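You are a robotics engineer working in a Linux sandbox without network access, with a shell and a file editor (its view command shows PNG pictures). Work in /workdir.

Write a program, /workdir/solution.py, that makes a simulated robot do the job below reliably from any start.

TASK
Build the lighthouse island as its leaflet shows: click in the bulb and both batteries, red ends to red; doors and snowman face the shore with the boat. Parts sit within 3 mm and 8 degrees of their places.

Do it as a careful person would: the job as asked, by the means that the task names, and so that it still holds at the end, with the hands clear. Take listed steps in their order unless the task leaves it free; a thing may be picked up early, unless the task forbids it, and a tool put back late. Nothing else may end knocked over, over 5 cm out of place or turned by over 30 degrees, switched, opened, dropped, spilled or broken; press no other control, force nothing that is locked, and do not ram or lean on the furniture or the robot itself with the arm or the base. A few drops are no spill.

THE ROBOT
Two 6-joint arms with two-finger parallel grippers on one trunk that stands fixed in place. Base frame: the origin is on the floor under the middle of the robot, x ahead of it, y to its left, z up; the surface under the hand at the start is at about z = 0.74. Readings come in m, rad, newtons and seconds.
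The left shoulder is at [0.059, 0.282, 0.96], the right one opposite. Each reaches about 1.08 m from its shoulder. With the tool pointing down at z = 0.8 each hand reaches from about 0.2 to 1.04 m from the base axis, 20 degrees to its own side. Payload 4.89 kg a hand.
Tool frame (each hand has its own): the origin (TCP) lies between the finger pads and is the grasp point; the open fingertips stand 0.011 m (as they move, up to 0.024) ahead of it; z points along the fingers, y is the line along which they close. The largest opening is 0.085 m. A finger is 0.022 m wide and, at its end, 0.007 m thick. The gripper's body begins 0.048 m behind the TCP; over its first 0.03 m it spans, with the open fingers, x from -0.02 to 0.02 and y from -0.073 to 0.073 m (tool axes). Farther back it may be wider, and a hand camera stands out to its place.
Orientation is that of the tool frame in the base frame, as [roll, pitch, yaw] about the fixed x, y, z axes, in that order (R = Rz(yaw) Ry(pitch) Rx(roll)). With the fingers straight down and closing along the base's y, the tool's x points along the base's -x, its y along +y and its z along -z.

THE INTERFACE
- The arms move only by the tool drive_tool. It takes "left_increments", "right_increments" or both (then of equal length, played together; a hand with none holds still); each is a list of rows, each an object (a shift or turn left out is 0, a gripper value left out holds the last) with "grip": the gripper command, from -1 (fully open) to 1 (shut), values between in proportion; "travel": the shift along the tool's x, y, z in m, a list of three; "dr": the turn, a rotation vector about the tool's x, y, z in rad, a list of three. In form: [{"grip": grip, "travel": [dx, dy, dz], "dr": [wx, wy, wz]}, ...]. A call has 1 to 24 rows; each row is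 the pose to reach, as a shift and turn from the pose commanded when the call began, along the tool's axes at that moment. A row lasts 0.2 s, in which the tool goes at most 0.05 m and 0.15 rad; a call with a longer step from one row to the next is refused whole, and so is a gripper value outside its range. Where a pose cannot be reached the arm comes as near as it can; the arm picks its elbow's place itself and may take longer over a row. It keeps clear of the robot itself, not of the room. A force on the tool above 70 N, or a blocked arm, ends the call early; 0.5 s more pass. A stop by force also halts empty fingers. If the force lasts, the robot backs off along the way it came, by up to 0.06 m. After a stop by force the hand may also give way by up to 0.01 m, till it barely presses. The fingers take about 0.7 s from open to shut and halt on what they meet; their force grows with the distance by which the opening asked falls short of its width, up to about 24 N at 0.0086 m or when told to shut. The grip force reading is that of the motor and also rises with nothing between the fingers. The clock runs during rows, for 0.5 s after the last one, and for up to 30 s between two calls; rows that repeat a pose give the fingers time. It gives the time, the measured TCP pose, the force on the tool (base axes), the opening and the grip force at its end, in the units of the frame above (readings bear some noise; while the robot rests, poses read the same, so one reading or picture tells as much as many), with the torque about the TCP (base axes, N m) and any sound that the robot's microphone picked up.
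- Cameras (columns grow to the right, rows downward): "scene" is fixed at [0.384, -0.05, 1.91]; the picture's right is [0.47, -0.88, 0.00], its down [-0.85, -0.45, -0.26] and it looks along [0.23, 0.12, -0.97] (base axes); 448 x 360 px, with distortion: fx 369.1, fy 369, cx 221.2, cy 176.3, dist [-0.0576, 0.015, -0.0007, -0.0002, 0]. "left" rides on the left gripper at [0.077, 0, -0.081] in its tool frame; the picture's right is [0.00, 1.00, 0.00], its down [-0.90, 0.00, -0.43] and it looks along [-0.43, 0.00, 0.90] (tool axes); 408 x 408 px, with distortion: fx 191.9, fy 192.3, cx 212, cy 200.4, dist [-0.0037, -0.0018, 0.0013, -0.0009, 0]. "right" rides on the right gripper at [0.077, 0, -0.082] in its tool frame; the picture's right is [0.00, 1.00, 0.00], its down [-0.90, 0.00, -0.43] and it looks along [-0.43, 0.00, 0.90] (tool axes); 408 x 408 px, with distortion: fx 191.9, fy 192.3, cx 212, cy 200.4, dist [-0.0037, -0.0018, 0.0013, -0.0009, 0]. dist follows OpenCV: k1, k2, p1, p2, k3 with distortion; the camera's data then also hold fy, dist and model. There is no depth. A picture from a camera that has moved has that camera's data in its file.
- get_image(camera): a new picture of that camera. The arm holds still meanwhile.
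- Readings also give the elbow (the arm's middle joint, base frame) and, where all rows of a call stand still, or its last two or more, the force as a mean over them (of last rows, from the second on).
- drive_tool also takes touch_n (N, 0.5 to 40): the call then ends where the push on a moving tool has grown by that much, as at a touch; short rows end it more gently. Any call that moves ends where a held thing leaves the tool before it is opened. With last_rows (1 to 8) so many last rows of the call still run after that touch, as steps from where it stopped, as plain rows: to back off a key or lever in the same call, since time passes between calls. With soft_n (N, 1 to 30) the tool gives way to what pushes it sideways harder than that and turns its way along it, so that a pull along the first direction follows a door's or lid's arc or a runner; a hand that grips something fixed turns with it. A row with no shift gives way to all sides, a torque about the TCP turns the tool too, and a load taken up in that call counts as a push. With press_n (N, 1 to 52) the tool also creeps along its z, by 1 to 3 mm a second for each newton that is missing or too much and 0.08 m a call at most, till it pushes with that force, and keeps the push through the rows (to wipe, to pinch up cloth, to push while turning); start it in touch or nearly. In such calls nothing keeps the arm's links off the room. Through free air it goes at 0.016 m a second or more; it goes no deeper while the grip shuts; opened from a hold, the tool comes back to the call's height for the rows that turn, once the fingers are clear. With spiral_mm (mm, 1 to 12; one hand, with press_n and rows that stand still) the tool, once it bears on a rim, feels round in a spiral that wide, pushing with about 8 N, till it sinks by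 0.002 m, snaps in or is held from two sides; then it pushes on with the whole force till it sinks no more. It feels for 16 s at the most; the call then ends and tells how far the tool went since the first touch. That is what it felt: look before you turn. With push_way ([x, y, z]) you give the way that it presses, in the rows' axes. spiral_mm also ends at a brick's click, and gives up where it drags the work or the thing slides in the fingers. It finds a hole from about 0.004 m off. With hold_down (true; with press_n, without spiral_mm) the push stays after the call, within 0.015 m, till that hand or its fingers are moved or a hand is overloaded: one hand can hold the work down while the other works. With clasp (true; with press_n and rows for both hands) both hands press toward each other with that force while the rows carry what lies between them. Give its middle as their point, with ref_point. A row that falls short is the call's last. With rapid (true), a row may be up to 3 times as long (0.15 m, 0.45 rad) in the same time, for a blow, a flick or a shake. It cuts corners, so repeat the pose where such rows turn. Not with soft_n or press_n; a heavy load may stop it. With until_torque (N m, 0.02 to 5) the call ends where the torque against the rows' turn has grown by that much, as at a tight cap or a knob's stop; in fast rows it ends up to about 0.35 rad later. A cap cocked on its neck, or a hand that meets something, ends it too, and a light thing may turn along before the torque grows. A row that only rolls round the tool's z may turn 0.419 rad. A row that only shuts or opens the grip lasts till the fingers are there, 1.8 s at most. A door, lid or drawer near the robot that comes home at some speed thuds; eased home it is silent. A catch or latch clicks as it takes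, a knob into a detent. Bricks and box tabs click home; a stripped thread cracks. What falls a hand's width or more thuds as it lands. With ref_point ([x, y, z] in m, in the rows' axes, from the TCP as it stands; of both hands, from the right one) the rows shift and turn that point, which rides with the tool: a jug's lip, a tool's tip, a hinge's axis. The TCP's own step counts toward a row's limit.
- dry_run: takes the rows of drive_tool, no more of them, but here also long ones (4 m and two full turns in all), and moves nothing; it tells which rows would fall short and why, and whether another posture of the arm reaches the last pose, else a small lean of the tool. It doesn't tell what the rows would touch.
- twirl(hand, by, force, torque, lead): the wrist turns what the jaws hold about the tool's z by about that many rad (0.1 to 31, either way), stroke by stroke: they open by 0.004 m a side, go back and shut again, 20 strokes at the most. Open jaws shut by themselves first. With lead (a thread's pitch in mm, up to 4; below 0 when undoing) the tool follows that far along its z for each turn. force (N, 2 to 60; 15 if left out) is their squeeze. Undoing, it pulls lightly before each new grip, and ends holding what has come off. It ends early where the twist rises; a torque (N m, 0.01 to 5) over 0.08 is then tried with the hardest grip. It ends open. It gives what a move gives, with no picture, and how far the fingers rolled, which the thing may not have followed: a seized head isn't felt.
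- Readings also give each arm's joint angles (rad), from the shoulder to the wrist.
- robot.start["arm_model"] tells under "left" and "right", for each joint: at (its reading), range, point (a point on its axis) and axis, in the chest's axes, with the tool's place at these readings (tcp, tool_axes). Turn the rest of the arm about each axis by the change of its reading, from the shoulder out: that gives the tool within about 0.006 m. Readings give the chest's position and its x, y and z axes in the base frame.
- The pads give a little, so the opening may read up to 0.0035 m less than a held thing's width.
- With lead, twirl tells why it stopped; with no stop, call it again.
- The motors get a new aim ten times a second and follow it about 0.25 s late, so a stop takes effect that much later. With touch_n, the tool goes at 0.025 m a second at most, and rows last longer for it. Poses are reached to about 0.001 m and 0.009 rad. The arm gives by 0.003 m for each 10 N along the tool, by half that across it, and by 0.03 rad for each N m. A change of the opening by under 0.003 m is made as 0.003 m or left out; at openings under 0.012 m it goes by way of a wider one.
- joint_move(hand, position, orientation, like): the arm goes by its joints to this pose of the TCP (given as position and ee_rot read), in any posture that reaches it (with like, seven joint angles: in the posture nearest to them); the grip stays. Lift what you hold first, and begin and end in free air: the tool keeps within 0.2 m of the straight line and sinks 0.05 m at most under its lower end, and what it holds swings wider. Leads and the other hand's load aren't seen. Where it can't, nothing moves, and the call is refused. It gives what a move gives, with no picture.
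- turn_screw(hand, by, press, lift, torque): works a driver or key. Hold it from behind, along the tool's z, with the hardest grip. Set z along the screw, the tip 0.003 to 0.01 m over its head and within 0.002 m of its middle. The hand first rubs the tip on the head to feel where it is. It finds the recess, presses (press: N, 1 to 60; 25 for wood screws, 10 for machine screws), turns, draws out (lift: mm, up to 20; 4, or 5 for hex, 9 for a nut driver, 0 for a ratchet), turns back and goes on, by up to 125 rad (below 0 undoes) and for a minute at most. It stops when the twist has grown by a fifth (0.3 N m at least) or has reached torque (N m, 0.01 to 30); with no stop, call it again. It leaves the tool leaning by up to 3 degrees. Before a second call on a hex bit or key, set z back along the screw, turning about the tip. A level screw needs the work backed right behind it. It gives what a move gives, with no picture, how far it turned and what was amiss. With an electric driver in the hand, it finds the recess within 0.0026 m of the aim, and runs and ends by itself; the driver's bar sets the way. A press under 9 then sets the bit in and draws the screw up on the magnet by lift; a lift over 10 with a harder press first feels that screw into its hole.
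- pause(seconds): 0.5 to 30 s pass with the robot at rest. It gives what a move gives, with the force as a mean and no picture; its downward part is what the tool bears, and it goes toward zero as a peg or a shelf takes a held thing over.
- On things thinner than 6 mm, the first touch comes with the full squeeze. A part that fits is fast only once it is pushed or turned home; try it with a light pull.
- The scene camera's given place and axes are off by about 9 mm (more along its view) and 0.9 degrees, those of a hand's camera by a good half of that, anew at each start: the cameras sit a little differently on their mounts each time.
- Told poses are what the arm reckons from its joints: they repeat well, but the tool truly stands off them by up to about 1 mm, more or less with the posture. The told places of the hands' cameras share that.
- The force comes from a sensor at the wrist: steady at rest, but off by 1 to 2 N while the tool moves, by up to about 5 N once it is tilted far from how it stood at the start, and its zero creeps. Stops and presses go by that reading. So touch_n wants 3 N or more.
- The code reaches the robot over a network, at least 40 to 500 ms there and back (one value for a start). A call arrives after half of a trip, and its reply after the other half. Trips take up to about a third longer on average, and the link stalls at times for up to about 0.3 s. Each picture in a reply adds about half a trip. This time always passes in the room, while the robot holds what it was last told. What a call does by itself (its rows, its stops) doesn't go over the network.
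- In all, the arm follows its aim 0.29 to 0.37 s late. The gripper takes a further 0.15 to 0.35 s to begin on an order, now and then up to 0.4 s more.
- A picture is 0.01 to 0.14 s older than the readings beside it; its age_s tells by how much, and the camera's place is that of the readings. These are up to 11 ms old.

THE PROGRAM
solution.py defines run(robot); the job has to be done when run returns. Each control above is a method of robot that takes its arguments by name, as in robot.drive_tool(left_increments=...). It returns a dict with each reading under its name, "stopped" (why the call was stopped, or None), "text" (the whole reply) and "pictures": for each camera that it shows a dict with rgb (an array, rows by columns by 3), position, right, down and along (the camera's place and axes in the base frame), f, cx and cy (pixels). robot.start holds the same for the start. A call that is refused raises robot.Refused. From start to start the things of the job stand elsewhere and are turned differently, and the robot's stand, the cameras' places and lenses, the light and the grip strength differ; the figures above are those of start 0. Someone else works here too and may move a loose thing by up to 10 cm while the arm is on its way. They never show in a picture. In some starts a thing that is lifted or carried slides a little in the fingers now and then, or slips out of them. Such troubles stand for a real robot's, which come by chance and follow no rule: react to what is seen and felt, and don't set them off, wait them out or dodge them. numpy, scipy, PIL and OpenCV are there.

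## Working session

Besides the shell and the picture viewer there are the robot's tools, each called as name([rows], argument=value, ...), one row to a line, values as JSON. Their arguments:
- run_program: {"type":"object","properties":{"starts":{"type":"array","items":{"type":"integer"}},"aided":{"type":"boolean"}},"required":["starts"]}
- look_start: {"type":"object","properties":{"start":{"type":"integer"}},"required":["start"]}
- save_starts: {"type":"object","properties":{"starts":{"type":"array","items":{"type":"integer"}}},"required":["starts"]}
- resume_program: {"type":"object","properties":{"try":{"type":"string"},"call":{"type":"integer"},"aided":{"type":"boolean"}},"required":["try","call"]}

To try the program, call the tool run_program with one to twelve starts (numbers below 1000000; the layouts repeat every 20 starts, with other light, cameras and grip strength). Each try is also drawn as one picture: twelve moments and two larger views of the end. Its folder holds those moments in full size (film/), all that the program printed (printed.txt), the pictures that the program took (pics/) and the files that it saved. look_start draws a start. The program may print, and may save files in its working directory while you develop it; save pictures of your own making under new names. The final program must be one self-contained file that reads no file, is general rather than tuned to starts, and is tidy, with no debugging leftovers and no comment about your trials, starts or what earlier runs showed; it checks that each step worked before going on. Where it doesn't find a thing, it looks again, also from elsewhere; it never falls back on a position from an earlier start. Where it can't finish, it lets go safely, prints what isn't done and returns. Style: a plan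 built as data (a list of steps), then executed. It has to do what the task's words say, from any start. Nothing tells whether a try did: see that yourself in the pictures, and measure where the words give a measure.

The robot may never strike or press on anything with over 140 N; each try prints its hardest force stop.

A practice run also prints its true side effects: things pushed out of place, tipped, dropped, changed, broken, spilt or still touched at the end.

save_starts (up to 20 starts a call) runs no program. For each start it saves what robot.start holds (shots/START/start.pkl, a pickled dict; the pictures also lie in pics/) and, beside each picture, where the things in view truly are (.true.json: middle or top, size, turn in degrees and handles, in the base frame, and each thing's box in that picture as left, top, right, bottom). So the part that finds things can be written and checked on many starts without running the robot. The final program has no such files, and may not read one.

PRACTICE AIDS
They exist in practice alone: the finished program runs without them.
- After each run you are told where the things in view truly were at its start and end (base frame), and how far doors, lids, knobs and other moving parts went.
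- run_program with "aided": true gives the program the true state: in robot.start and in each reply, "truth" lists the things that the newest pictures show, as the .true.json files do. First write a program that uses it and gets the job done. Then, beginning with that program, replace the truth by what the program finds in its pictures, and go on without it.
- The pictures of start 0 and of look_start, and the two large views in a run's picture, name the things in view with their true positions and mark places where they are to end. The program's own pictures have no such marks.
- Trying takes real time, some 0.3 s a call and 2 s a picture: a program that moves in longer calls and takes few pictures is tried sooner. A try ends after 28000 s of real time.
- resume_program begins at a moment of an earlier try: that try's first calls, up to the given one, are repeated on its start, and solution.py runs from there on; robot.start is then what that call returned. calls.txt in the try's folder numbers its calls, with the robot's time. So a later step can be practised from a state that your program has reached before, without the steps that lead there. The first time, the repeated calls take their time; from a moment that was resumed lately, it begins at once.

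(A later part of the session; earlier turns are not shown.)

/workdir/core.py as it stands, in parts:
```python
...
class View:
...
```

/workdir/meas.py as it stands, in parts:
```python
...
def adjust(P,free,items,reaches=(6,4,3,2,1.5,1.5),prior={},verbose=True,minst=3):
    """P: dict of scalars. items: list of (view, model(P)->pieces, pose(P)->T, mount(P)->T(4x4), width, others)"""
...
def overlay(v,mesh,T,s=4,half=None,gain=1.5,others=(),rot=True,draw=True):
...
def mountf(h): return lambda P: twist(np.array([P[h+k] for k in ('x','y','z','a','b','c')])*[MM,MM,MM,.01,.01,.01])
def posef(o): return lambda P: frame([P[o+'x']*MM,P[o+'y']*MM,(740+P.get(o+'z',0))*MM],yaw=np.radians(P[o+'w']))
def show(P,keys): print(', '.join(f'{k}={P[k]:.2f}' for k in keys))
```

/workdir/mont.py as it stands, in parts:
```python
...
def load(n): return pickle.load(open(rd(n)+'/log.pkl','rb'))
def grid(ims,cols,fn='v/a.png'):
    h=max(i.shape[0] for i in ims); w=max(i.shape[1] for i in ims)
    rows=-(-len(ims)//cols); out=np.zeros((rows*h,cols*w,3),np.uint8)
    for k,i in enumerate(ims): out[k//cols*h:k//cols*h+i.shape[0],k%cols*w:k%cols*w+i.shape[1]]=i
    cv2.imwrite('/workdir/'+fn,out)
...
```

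View /workdir/v/a.png

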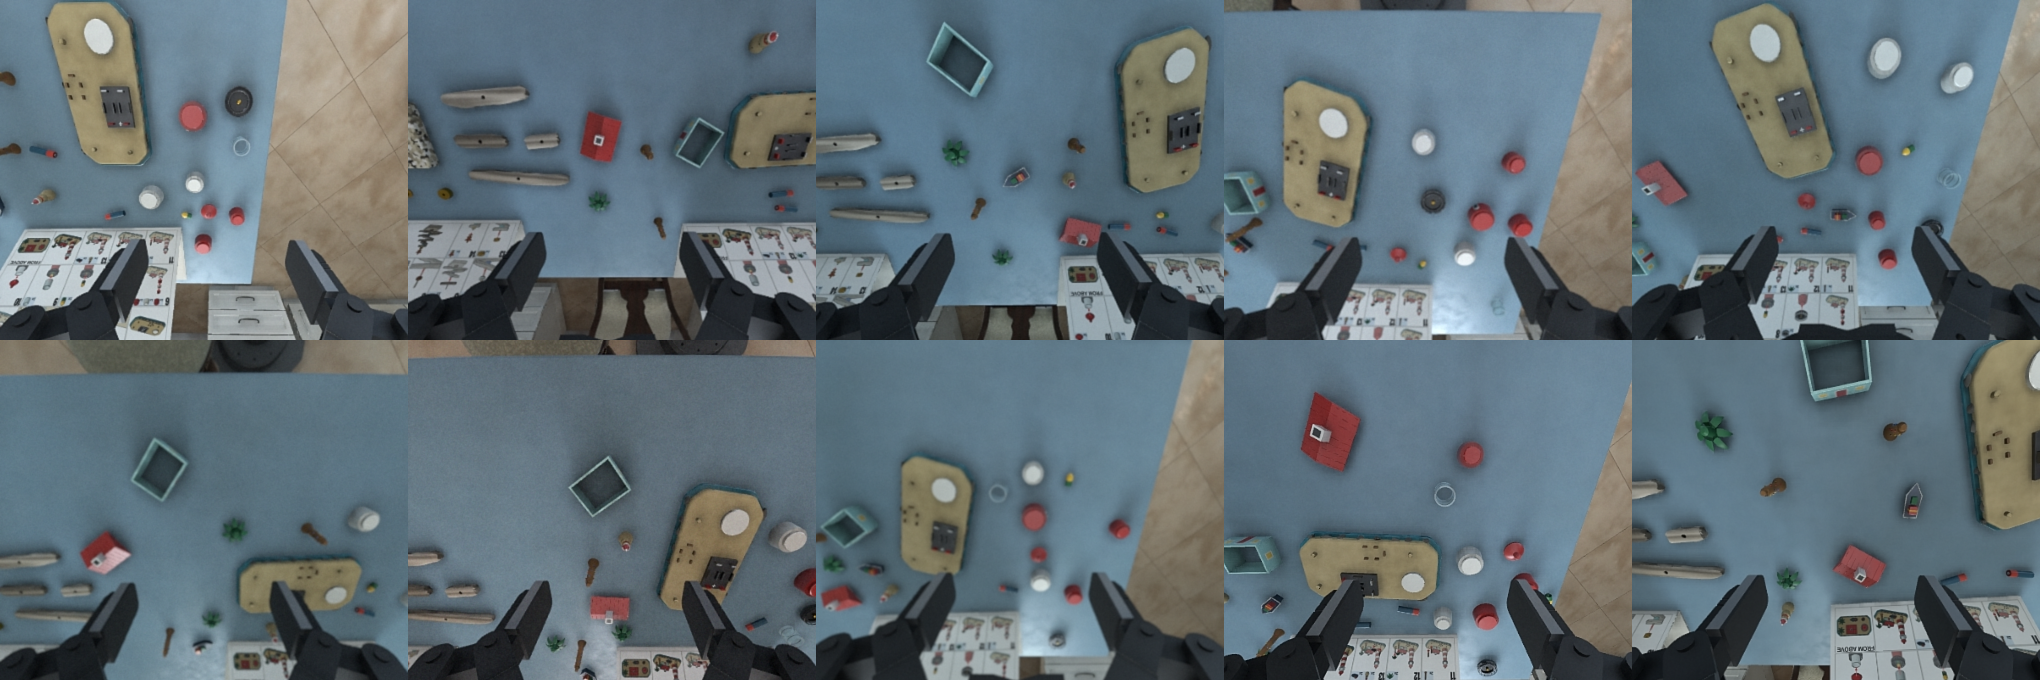

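```bash
cd /workdir; mkdir -p src; cat > src/a_geom.py <<'E'
"""Builds the lighthouse island in the order of its leaflet.

The hand cameras are calibrated on the island, the parts are found by matching
their shapes, and each is fetched, measured in the hand, set in by touch and
checked in a picture. Shapes are given in millimetres, poses in metres.
"""
from collections import namedtuple
from dataclasses import dataclass
from functools import cached_property, lru_cache

import cv2
import numpy as np
from scipy.spatial.transform import Rotation

MM = 1e-3
DEG = np.pi / 180
UP = np.array([0.0, 0.0, 1.0])


# ---------------------------------------------------------------- poses

def unit(v):
    v = np.asarray(v, float)
    return v / np.maximum(np.linalg.norm(v, axis=-1, keepdims=True), 1e-12)


def wrap(angle):
    return (angle + np.pi) % (2 * np.pi) - np.pi


def frame(place=(0, 0, 0), axes=None, yaw=0.0):
    pose = np.eye(4)
    pose[:3, 3] = place
    c, s = np.cos(yaw), np.sin(yaw)
    pose[:3, :3] = [[c, -s, 0], [s, c, 0], [0, 0, 1]] if axes is None else axes
    return pose


def twist(x):
    """The pose for a shift and a rotation vector."""
    return frame(x[:3], cv2.Rodrigues(np.array(x[3:6], float))[0])


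def untwist(pose):
    return np.r_[pose[:3, 3], Rotation.from_matrix(pose[:3, :3]).as_rotvec()]


def inverse(pose):
    return frame(-pose[:3, :3].T @ pose[:3, 3], pose[:3, :3].T)


def apply(pose, points):
    return np.asarray(points, float) @ pose[:3, :3].T + pose[:3, 3]


def shifted(pose, by):
    return frame(pose[:3, 3] + by, pose[:3, :3])


def yaw_of(pose):
    return np.arctan2(-pose[0, 1], pose[1, 1])


def angle_between(a, b):
    return np.arccos(np.clip(unit(a) @ unit(b), -1, 1))


def gap(a, b):
    return np.linalg.norm(a[:3, 3] - b[:3, 3])


# ---------------------------------------------------------------- shapes

def skin(loops, colours):
    """A surface over anticlockwise loops of points, with a colour for each band."""
    n = len(loops[0])
    i = np.arange(n)
    j = (i + 1) % n
    if isinstance(colours, str):
        colours = [colours] * (len(loops) - 1)
    faces = [np.r_[np.c_[i, j, j + n], np.c_[i, j + n, i + n]] + k * n for k in range(len(loops) - 1)]
    return np.concatenate(loops), np.concatenate(faces), np.repeat(colours, 2 * n)


def loft(outlines, colours):
    return skin([np.c_[xy, np.full(len(xy), z)] for xy, z in outlines], colours)


def lathe(profile, colours, n=32, at=(0, 0)):
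    a = np.arange(n) * 2 * np.pi / n
    circle = np.c_[np.cos(a), np.sin(a)] * (1 + (np.pi / n) ** 2 / 3)
    return loft([(at + r * circle, z) for r, z in profile], colours)


def disc(r, z0, z1, colour, at=(0, 0), n=16):
    return lathe([(0, z0), (r, z0), (r, z1), (0, z1)], colour, n, at)


def prism(outline, z0, z1, colour):
    xy = np.array(outline, float)
    a, b = xy[1] - xy[0], xy[2] - xy[1]
    xy = xy if a[0] * b[1] > a[1] * b[0] else xy[::-1]
    middle = np.tile(xy.mean(0), (len(xy), 1))
    return loft([(middle, z0), (xy, z0), (xy, z1), (middle, z1)], colour)


def rectangle(x0, x1, y0, y1):
    return np.array([(x0, y0), (x1, y0), (x1, y1), (x0, y1)], float)


def box(x0, x1, y0, y1, z0, z1, colour):
    return prism(rectangle(x0, x1, y0, y1), z0, z1, colour)


def moved(piece, pose):
    return (apply(pose, piece[0]),) + piece[1:]


Z_TO_X = frame(axes=[[0, 0, 1], [1, 0, 0], [0, 1, 0]])


class Mesh:
    """Coloured triangles, with the edges that show in a picture."""

    def __init__(self, pieces):
        self.points = np.concatenate([p[0] for p in pieces]) * MM
        starts = np.cumsum([0] + [len(p[0]) for p in pieces])
        owner = np.repeat(np.arange(len(pieces)), np.diff(starts))
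        _, first, same = np.unique(np.c_[np.round(self.points * 1e6) + 0.0, owner], axis=0,
                                   return_index=True, return_inverse=True)
        faces = first[same.ravel()][np.concatenate([p[1] + s for p, s in zip(pieces, starts)])]
        a, b, c = self.points[faces.T]
        normals = np.cross(b - a, c - a)
        real = np.linalg.norm(normals, axis=1) > 1e-12
        self.faces, self.normals = faces[real], unit(normals[real])
        self.colours = np.concatenate([p[2] for p in pieces])[real]
        self.layer = owner[self.faces[:, 0]]
        sides = {}
        for k, face in enumerate(self.faces.tolist()):
            for ends in zip(face, face[1:] + face[:1]):
                sides.setdefault((min(ends), max(ends)), []).append(k)
        self.edges = np.array(list(sides))
        self.sides = np.array([(s[0], s[-1]) for s in sides.values()])
        p, q = self.sides.T
        self.sharp = ((self.normals[p] * self.normals[q]).sum(1) < 0.8) | (self.colours[p] != self.colours[q])

    def facing(self, eye):
        return ((eye - self.points[self.faces[:, 0]]) * self.normals).sum(1) > 0


E
cat > src/b_parts.py <<'E'
# ---------------------------------------------------------------- the kit

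def island_mesh():
    shore = [(sx * x, sy * y) for sx, sy in ((1, -1), (1, 1), (-1, 1), (-1, -1))
             for x, y in ((104.6, 68), (131.8, 40.8))[::-sx * sy]]
    pieces = [prism(shore, 18, 22, "sand"), disc(23.4, 22, 30, "white", (-85, 18), 32),
              box(-13.2, 57.2, 2, 54, 22, 31, "dark")]
    for y in (13.5, 42.5):
        pieces += [box(48.1, 51, y - 4.7, y + 4.7, 31, 41.6, "red"),
                   box(-7, -4.1, y - 4.7, y + 4.7, 31, 41.6, "white")]
        pieces += [box(13.2, 30.8, y + s * 7.7, y + s * 10.4, 31, 37.8, "dark") for s in (1, -1)]
    pieces += [disc(3.95, 22, 31.7, "sand", at) for at in ((106, 36), (100, -38), (-80, -46))]
    pieces += [box(x - 3.8, x + 3.8, -46 + s * 10.8, -46 + s * 14.2, 22, 29.5, "brown")
               for x in (4, -16) for s in (1, -1)]
    return Mesh(pieces + [box(-32.7, -29.2, -50.6, -41.4, 22, 29.5, "brown")])


def leaflet_mesh():
    return Mesh([moved(prism([(0, 0), (-152, 262), (-155, 260), (-3, 0)], -212, 212, "white"),
                       frame(yaw=-90 * DEG) @ Z_TO_X @ frame(axes=np.diag([-1, 1, -1])))])


def ring_mesh(r, colour):
    return Mesh([lathe([(0, 0), (r, 0), (r - 2.3, 26), (r - 7.7, 26), (r - 7.7, 31.8), (r - 8.9, 33), (0, 33)],
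                       colour)])


def battery_mesh():
    body = lathe([(0, -24.7), (6.8, -24.7), (6.8, 10.9), (6.8, 24.5), (0, 24.5)], ["blue", "blue", "red", "red"], 20)
    return Mesh([moved(body, Z_TO_X)])


def cottage_mesh():
    outer, inner = rectangle(-39, 39, -30, 30), rectangle(-36, 36, -27, 27)
    return Mesh([loft([(inner, 0), (outer, 0), (outer, 37.6), (inner, 37.6), (inner, 0)], "mint")])


def roof_mesh():
    return Mesh([box(-35.3, 35.3, -26.4, 26.4, 0, 7.5, "white"),
                 moved(prism([(-34.2, 7.5), (34.2, 7.5), (0, 26.5)], -43, 43, "red"), Z_TO_X),
                 box(-7.9, 7.9, -7.9, 7.9, 22, 43.3, "white")])


def gallery_mesh():
    return Mesh([lathe([(0, 0), (18, 0), (26.9, 8), (26.9, 12), (20.6, 12), (20.6, 16.6), (17.4, 16.6), (17.4, 12),
                        (0, 12)], "dark"),
                 lathe([(0, 12), (3.4, 12), (3.4, 18.8), (2.4, 19.8), (0, 19.8)], "yellow", 12),
                 lathe([(25.1, 19.7), (26.5, 19.7), (26.5, 21.1), (25.1, 21.1), (25.1, 19.7)], "dark")])


def bulb_mesh():
    return Mesh([lathe([(0, 0), (6.4, 0), (6.4, 11.2), (5.7, 11.21), (7.2, 15.2), (6.1, 21.1), (2, 25.2), (0, 25.2)],
                       ["green"] * 3 + ["yellow"] * 4, 20)])


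def pane_mesh():
    return Mesh([lathe([(14.3, 0), (17, 0), (17, 36), (14.3, 36), (14.3, 0)], ["glass", "glass", "rim", "glass"])])


def dome_mesh():
    return Mesh([lathe([(0, 0), (13.3, 0), (13.3, 6.7), (19.9, 6.7), (19.9, 9.7), (14.2, 16), (5.9, 20.5),
                        (5.9, 29.2), (3, 34), (0, 34)], "red")])


def trunk_mesh():
    return Mesh([lathe([(0, 0), (12, 0), (6.7, 14), (6.1, 63.8), (4, 63.8), (4, 71.6), (3, 72.6), (0, 72.6)],
                       "brown", 20)])


def crown_mesh():
    stations = ((7.5, 2.6, 12.2), (11.9, 5.1, 14.9), (21.2, 5.4, 11.3), (28.7, 0.5, 1.3))
    leaf = skin([np.array([(r, -w, z - 0.6), (r, w, z - 0.6), (r, w, z), (r, -w, z)]) for r, w, z in stations],
                "green")
    stem = lathe([(0, 0), (8.1, 0), (8.1, 10.6), (6.7, 11.6), (6.6, 25.6), (2.8, 28.8), (0, 28.8)], "green", 16)
    return Mesh([moved(leaf, frame(yaw=k * 2 * np.pi / 7)) for k in range(7)] + [stem])


def snowman_mesh():
    return Mesh([lathe([(0, 0), (12, 0), (14, 6.7), (12.1, 14.8), (6.9, 18.9), (9.7, 23.3), (9.5, 27.1), (8.6, 30.4),
                        (5.7, 34.1), (6.8, 36.7), (6.8, 41.1), (6.9, 43.7), (5.9, 43.7), (1.2, 51.5), (1.8, 53),
                        (0, 54.6)], ["sand"] * 10 + ["white", "white", "red", "white", "white"], 20)])


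def boat_mesh():
    def deck(k):
        return np.array([(k - 30, k - 11.9), (9.1 - 0.3 * k, k - 13.9), (31.3 - 2 * k, 0),
                         (9.1 - 0.3 * k, 13.9 - k), (k - 30, 11.9 - k)])
    keel = np.array([(-26.3, -8.7), (8.3, -8.7), (20.5, 0), (8.3, 8.7), (-26.3, 8.7)])
    hull = loft([(0 * keel, 0), (keel, 0), (deck(0.5), 13.9), (deck(0), 15.4), (deck(1.4), 15.4), (0 * keel, 15.4)],
                ["navy", "navy", "white", "white", "navy"])
    return Mesh([hull, box(-3.8, 7.9, -4.9, 4.9, 15.4, 21.5, "green"), box(-21, -7.1, -6.6, 6.6, 15.4, 25.3, "red")])


@dataclass(frozen=True)
class Grip:
    """Fingers across `width` with their ends at `tips`, no corner of them under `floor`."""
    width: float
    tips: tuple
    floor: float
    yaws: tuple = tuple(range(0, 360, 15))
    final: bool = True


@dataclass(frozen=True, eq=False)
class Rest:
    """A way to lie on the table: the part's pose over its spot, and the grips there."""
    grips: tuple
    pose: np.ndarray = None
    turns: int = 0


@dataclass(frozen=True, eq=False)
class Kind:
    """A sort of part. It looks the same after 1 / `symmetry` of a turn, or any turn for 0."""
    name: str
    mesh: Mesh
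    colour: str
    symmetry: int
    rests: tuple


def standing(name, mesh, colour, symmetry, *grips):
    return Kind(name, mesh, colour, symmetry, (Rest(grips, np.eye(4), symmetry),))


def ring(name, r, colour):
    return standing(name, ring_mesh(r, colour), colour, 0, Grip(2 * r - 1.8, (0, 0, 8), 3))


ENDWISE, CROSSWISE = (0, 180), (90, 270)
ISLAND = standing("island", island_mesh(), "sand", 1)
LEAFLET = standing("leaflet", leaflet_mesh(), "white", 1)
BATTERY = Kind("battery", battery_mesh(), "red", 1,
               (Rest((Grip(13.7, (0, 0, 3.5), 1.5, ENDWISE),), frame((0, 0, 6.85 * MM)), 1),))
COTTAGE = standing("cottage", cottage_mesh(), "mint", 2, Grip(60, (0, 0, 20), 10, ENDWISE))
ROOF = standing("roof", roof_mesh(), "red", 2, Grip(15.8, (0, 0, 26), 23.5, ENDWISE),
                Grip(15.8, (0, 0, 28.5), 24, CROSSWISE))
WIDEST = ring("widest ring", 29, "red")
WIDE = ring("wide ring", 26.8, "white")
MEDIUM = ring("medium ring", 24.6, "red")
NARROW = ring("narrow ring", 22.4, "white")
NARROWEST = ring("narrowest ring", 20.2, "red")
GALLERY = standing("gallery", gallery_mesh(), "dark", 0, Grip(53.6, (0, 0, 4), 2))
BULB = Kind("bulb", bulb_mesh(), "yellow", 0,
            (Rest((Grip(14, (8, 0, 2), 1.5, ENDWISE),), frame((-12.6 * MM, 0, 7 * MM)) @ Z_TO_X, 1),))
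PANE = standing("pane", pane_mesh(), "glass", 0, Grip(33, (0, 0, 15), 12))
DOME = standing("dome", dome_mesh(), "red", 0, Grip(11.5, (0, 0, 21.5), 18.5))
TRUNK = standing("palm trunk", trunk_mesh(), "brown", 0, Grip(13, (0, 0, 42), 30))
CROWN = standing("palm crown", crown_mesh(), "green", 7, Grip(14, (0, 0, 17), 16))
SNOWMAN = standing("snowman", snowman_mesh(), "sand", 0, Grip(18.4, (0, 0, 21), 17.5))
BOAT = standing("boat", boat_mesh(), "navy", 1, Grip(25.6, (-4, 0, 9.5), 8.5, ENDWISE),
                Grip(59, (0, 0, 8), 3, CROSSWISE, final=False))


# ---------------------------------------------------------------- the hand

LENS = frame((0.077, 0, -0.0811), Rotation.from_matrix([[0, -0.9033, -0.429], [1, 0, 0],
                                                        [0, -0.429, 0.9033]]).as_matrix())
OPEN = 0.0853


def tip_length(opening):
    """How far the fingertips stand ahead of the TCP; they swing on links."""
    return np.sqrt(0.0575 ** 2 - (opening / 2 - 0.0057) ** 2) - 0.033


@lru_cache(maxsize=None)
def gripper_mesh(opening_mm):
    """The gripper as it hides things from its camera, with a small margin."""
    h, t = opening_mm / 2, tip_length(opening_mm * MM) / MM
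    links = ((11.5, [(h - 0.6, t + 0.5), (h - 0.6, t - 38), (h + 8.5, t - 38), (h + 8.5, t + 0.5)]),
             (8, [(h + 7, t - 2), (h + 7, t - 38), (h + 16, t - 38), (h + 14.5, t - 12)]),
             (14, [(h + 1, t - 37), (h + 1, t - 50), (h + 26, t - 58), (h + 32, t - 47), (h + 15, t - 35)]),
             (19.5, [(h + 1, t - 43), (5, -75), (21, -84), (h + 15, t - 46)]),
             (12, [(h + 17, t - 52), (53, -82), (70, -78), (h + 33, t - 49)]))
    fingers = [moved(prism(np.array(outline) * (s, 1), -half, half, "dark"), Z_TO_X)
               for half, outline in links for s in (1, -1)]
    return Mesh(fingers + [box(-16, 16, -22, 22, -75, -48, "dark"), box(-30, 30, -45, 45, -75, -62, "dark")])


E
cat > m4.py <<'E'
from m_parts import *
P=pickle.load(open('P_base.pkl','rb')); L=load(4)
def board(P):
    c,s=np.cos(np.radians(P['ang'])),np.sin(np.radians(P['ang']))
    T=frame([0,0,P['z0']],np.array([[c,0,s],[0,1,0],[-s,0,c]]))
    return [moved(box(0,1,-P['w'],P['w'],0,P['h'],'white'),T)]
P.update(ang=30,w=212,h=305,z0=0,Ox=930,Oy=70,Ow=0)
items=[(View(l['pic']),board,posef('O'),mountf('L'),0.0853,()) for l in L[:15]]
k=['ang','w','h','z0','Ox','Oy','Ow']
adjust(P,k,items,(14,12,10,8,6,4,3,2,2)); show(P,k)
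m=Mesh(board(P)); grid([overlay(items[i][0],m,posef('O')(P),1,half=330) for i in (0,6,11)],3)
E
python3 m4.py
```

```text
Traceback (most recent call last):
  File "/workdir/m4.py", line 10, in <module>
    adjust(P,k,items,(14,12,10,8,6,4,3,2,2)); show(P,k)
    ~~~~~~^^^^^^^^^^^^^^^^^^^^^^^^^^^^^^^^^^
  File "/workdir/meas.py", line 24, in adjust
    off,st=find_edges(v,u,n,reach)
           ~~~~~~~~~~^^^^^^^^^^^^^
  File "/workdir/core.py", line 100, in find_edges
    prof=prof+cv2.remap(view.img,m[...,0],m[...,1],cv2.INTER_CUBIC,borderMode=cv2.BORDER_REPLICATE)/3
              ~~~~~~~~~^^^^^^^^^^^^^^^^^^^^^^^^^^^^^^^^^^^^^^^^^^^^^^^^^^^^^^^^^^^^^^^^^^^^^^^^^^^^
cv2.error: OpenCV(4.12.0) /io/opencv/modules/imgproc/src/imgwarp.cpp:1703: error: (-215:Assertion failed) !_map1.empty() in function 'remap'
```

View /workdir/v/a.png

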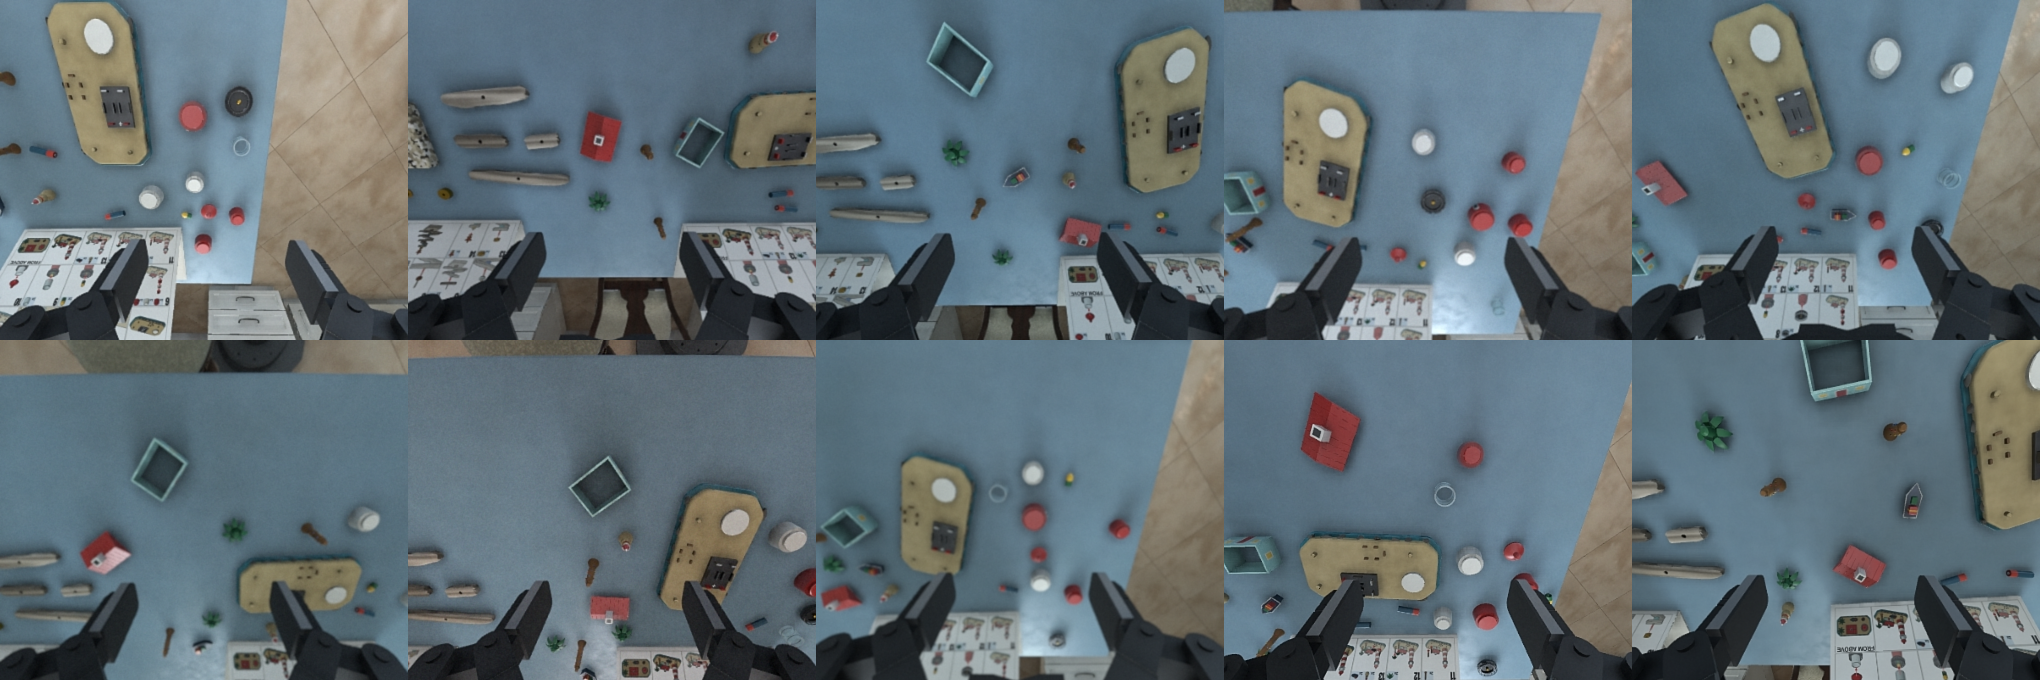

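```bash
cd /workdir; ls -la . src runs | head -100
```

```text
.:
total 100
drwxr-xr-x  9 agent agent 4096 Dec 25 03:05 .
drwxr-xr-x 22 root  root  4096 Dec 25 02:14 ..
-rw-r--r--  1 agent agent 1605 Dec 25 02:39 P_base.pkl
drwxr-xr-x  2 agent agent 4096 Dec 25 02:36 __pycache__
-rw-r--r--  1 agent agent 6063 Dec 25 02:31 core.py
-rw-r--r--  1 agent agent  387 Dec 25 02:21 geo.py
-rw-r--r--  1 agent agent 2288 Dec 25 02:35 lib.py
-rw-r--r--  1 agent agent 3522 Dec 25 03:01 m2.py
-rw-r--r--  1 agent agent 1430 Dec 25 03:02 m3.py
-rw-r--r--  1 agent agent  595 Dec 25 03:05 m4.py
-rw-r--r--  1 agent agent 1861 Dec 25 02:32 m_base.py
-rw-r--r--  1 agent agent 5418 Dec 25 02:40 m_parts.py
-rw-r--r--  1 agent agent 3425 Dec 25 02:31 meas.py
-rw-r--r--  1 agent agent  952 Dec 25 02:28 mont.py
drwxr-xr-x  2 agent agent 4096 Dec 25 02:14 pics
drwxr-xr-x 10 agent agent 4096 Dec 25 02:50 runs
drwxr-xr-x 22 agent agent 4096 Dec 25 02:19 shots
-rw-r--r--  1 agent agent 2276 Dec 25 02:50 solution.py
drwxr-xr-x  2 agent agent 4096 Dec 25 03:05 src
drwxr-xr-x  3 agent agent 4096 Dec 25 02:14 start0
-rw-r--r--  1 agent agent 1035 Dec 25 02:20 tr.py
drwxr-xr-x  2 agent agent 4096 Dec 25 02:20 v

runs:
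total 40
drwxr-xr-x 10 agent agent 4096 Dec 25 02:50 .
drwxr-xr-x  9 agent agent 4096 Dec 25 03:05 ..
drwxr-xr-x  3 agent agent 4096 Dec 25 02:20 002_start0
drwxr-xr-x  4 agent agent 4096 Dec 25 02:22 003_start0
drwxr-xr-x  4 agent agent 4096 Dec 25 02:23 004_start0
drwxr-xr-x  4 agent agent 4096 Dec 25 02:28 005_start0
drwxr-xr-x  4 agent agent 4096 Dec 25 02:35 006_start0
drwxr-xr-x  4 agent agent 4096 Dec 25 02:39 007_start0
drwxr-xr-x  4 agent agent 4096 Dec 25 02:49 008_start0
drwxr-xr-x  4 agent agent 4096 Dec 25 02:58 009_start0

src:
total 28
drwxr-xr-x 2 agent agent 4096 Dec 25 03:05 .
drwxr-xr-x 9 agent agent 4096 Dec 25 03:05 ..
-rw-r--r-- 1 agent agent 4791 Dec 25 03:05 a_geom.py
-rw-r--r-- 1 agent agent 8257 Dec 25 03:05 b_parts.py
```

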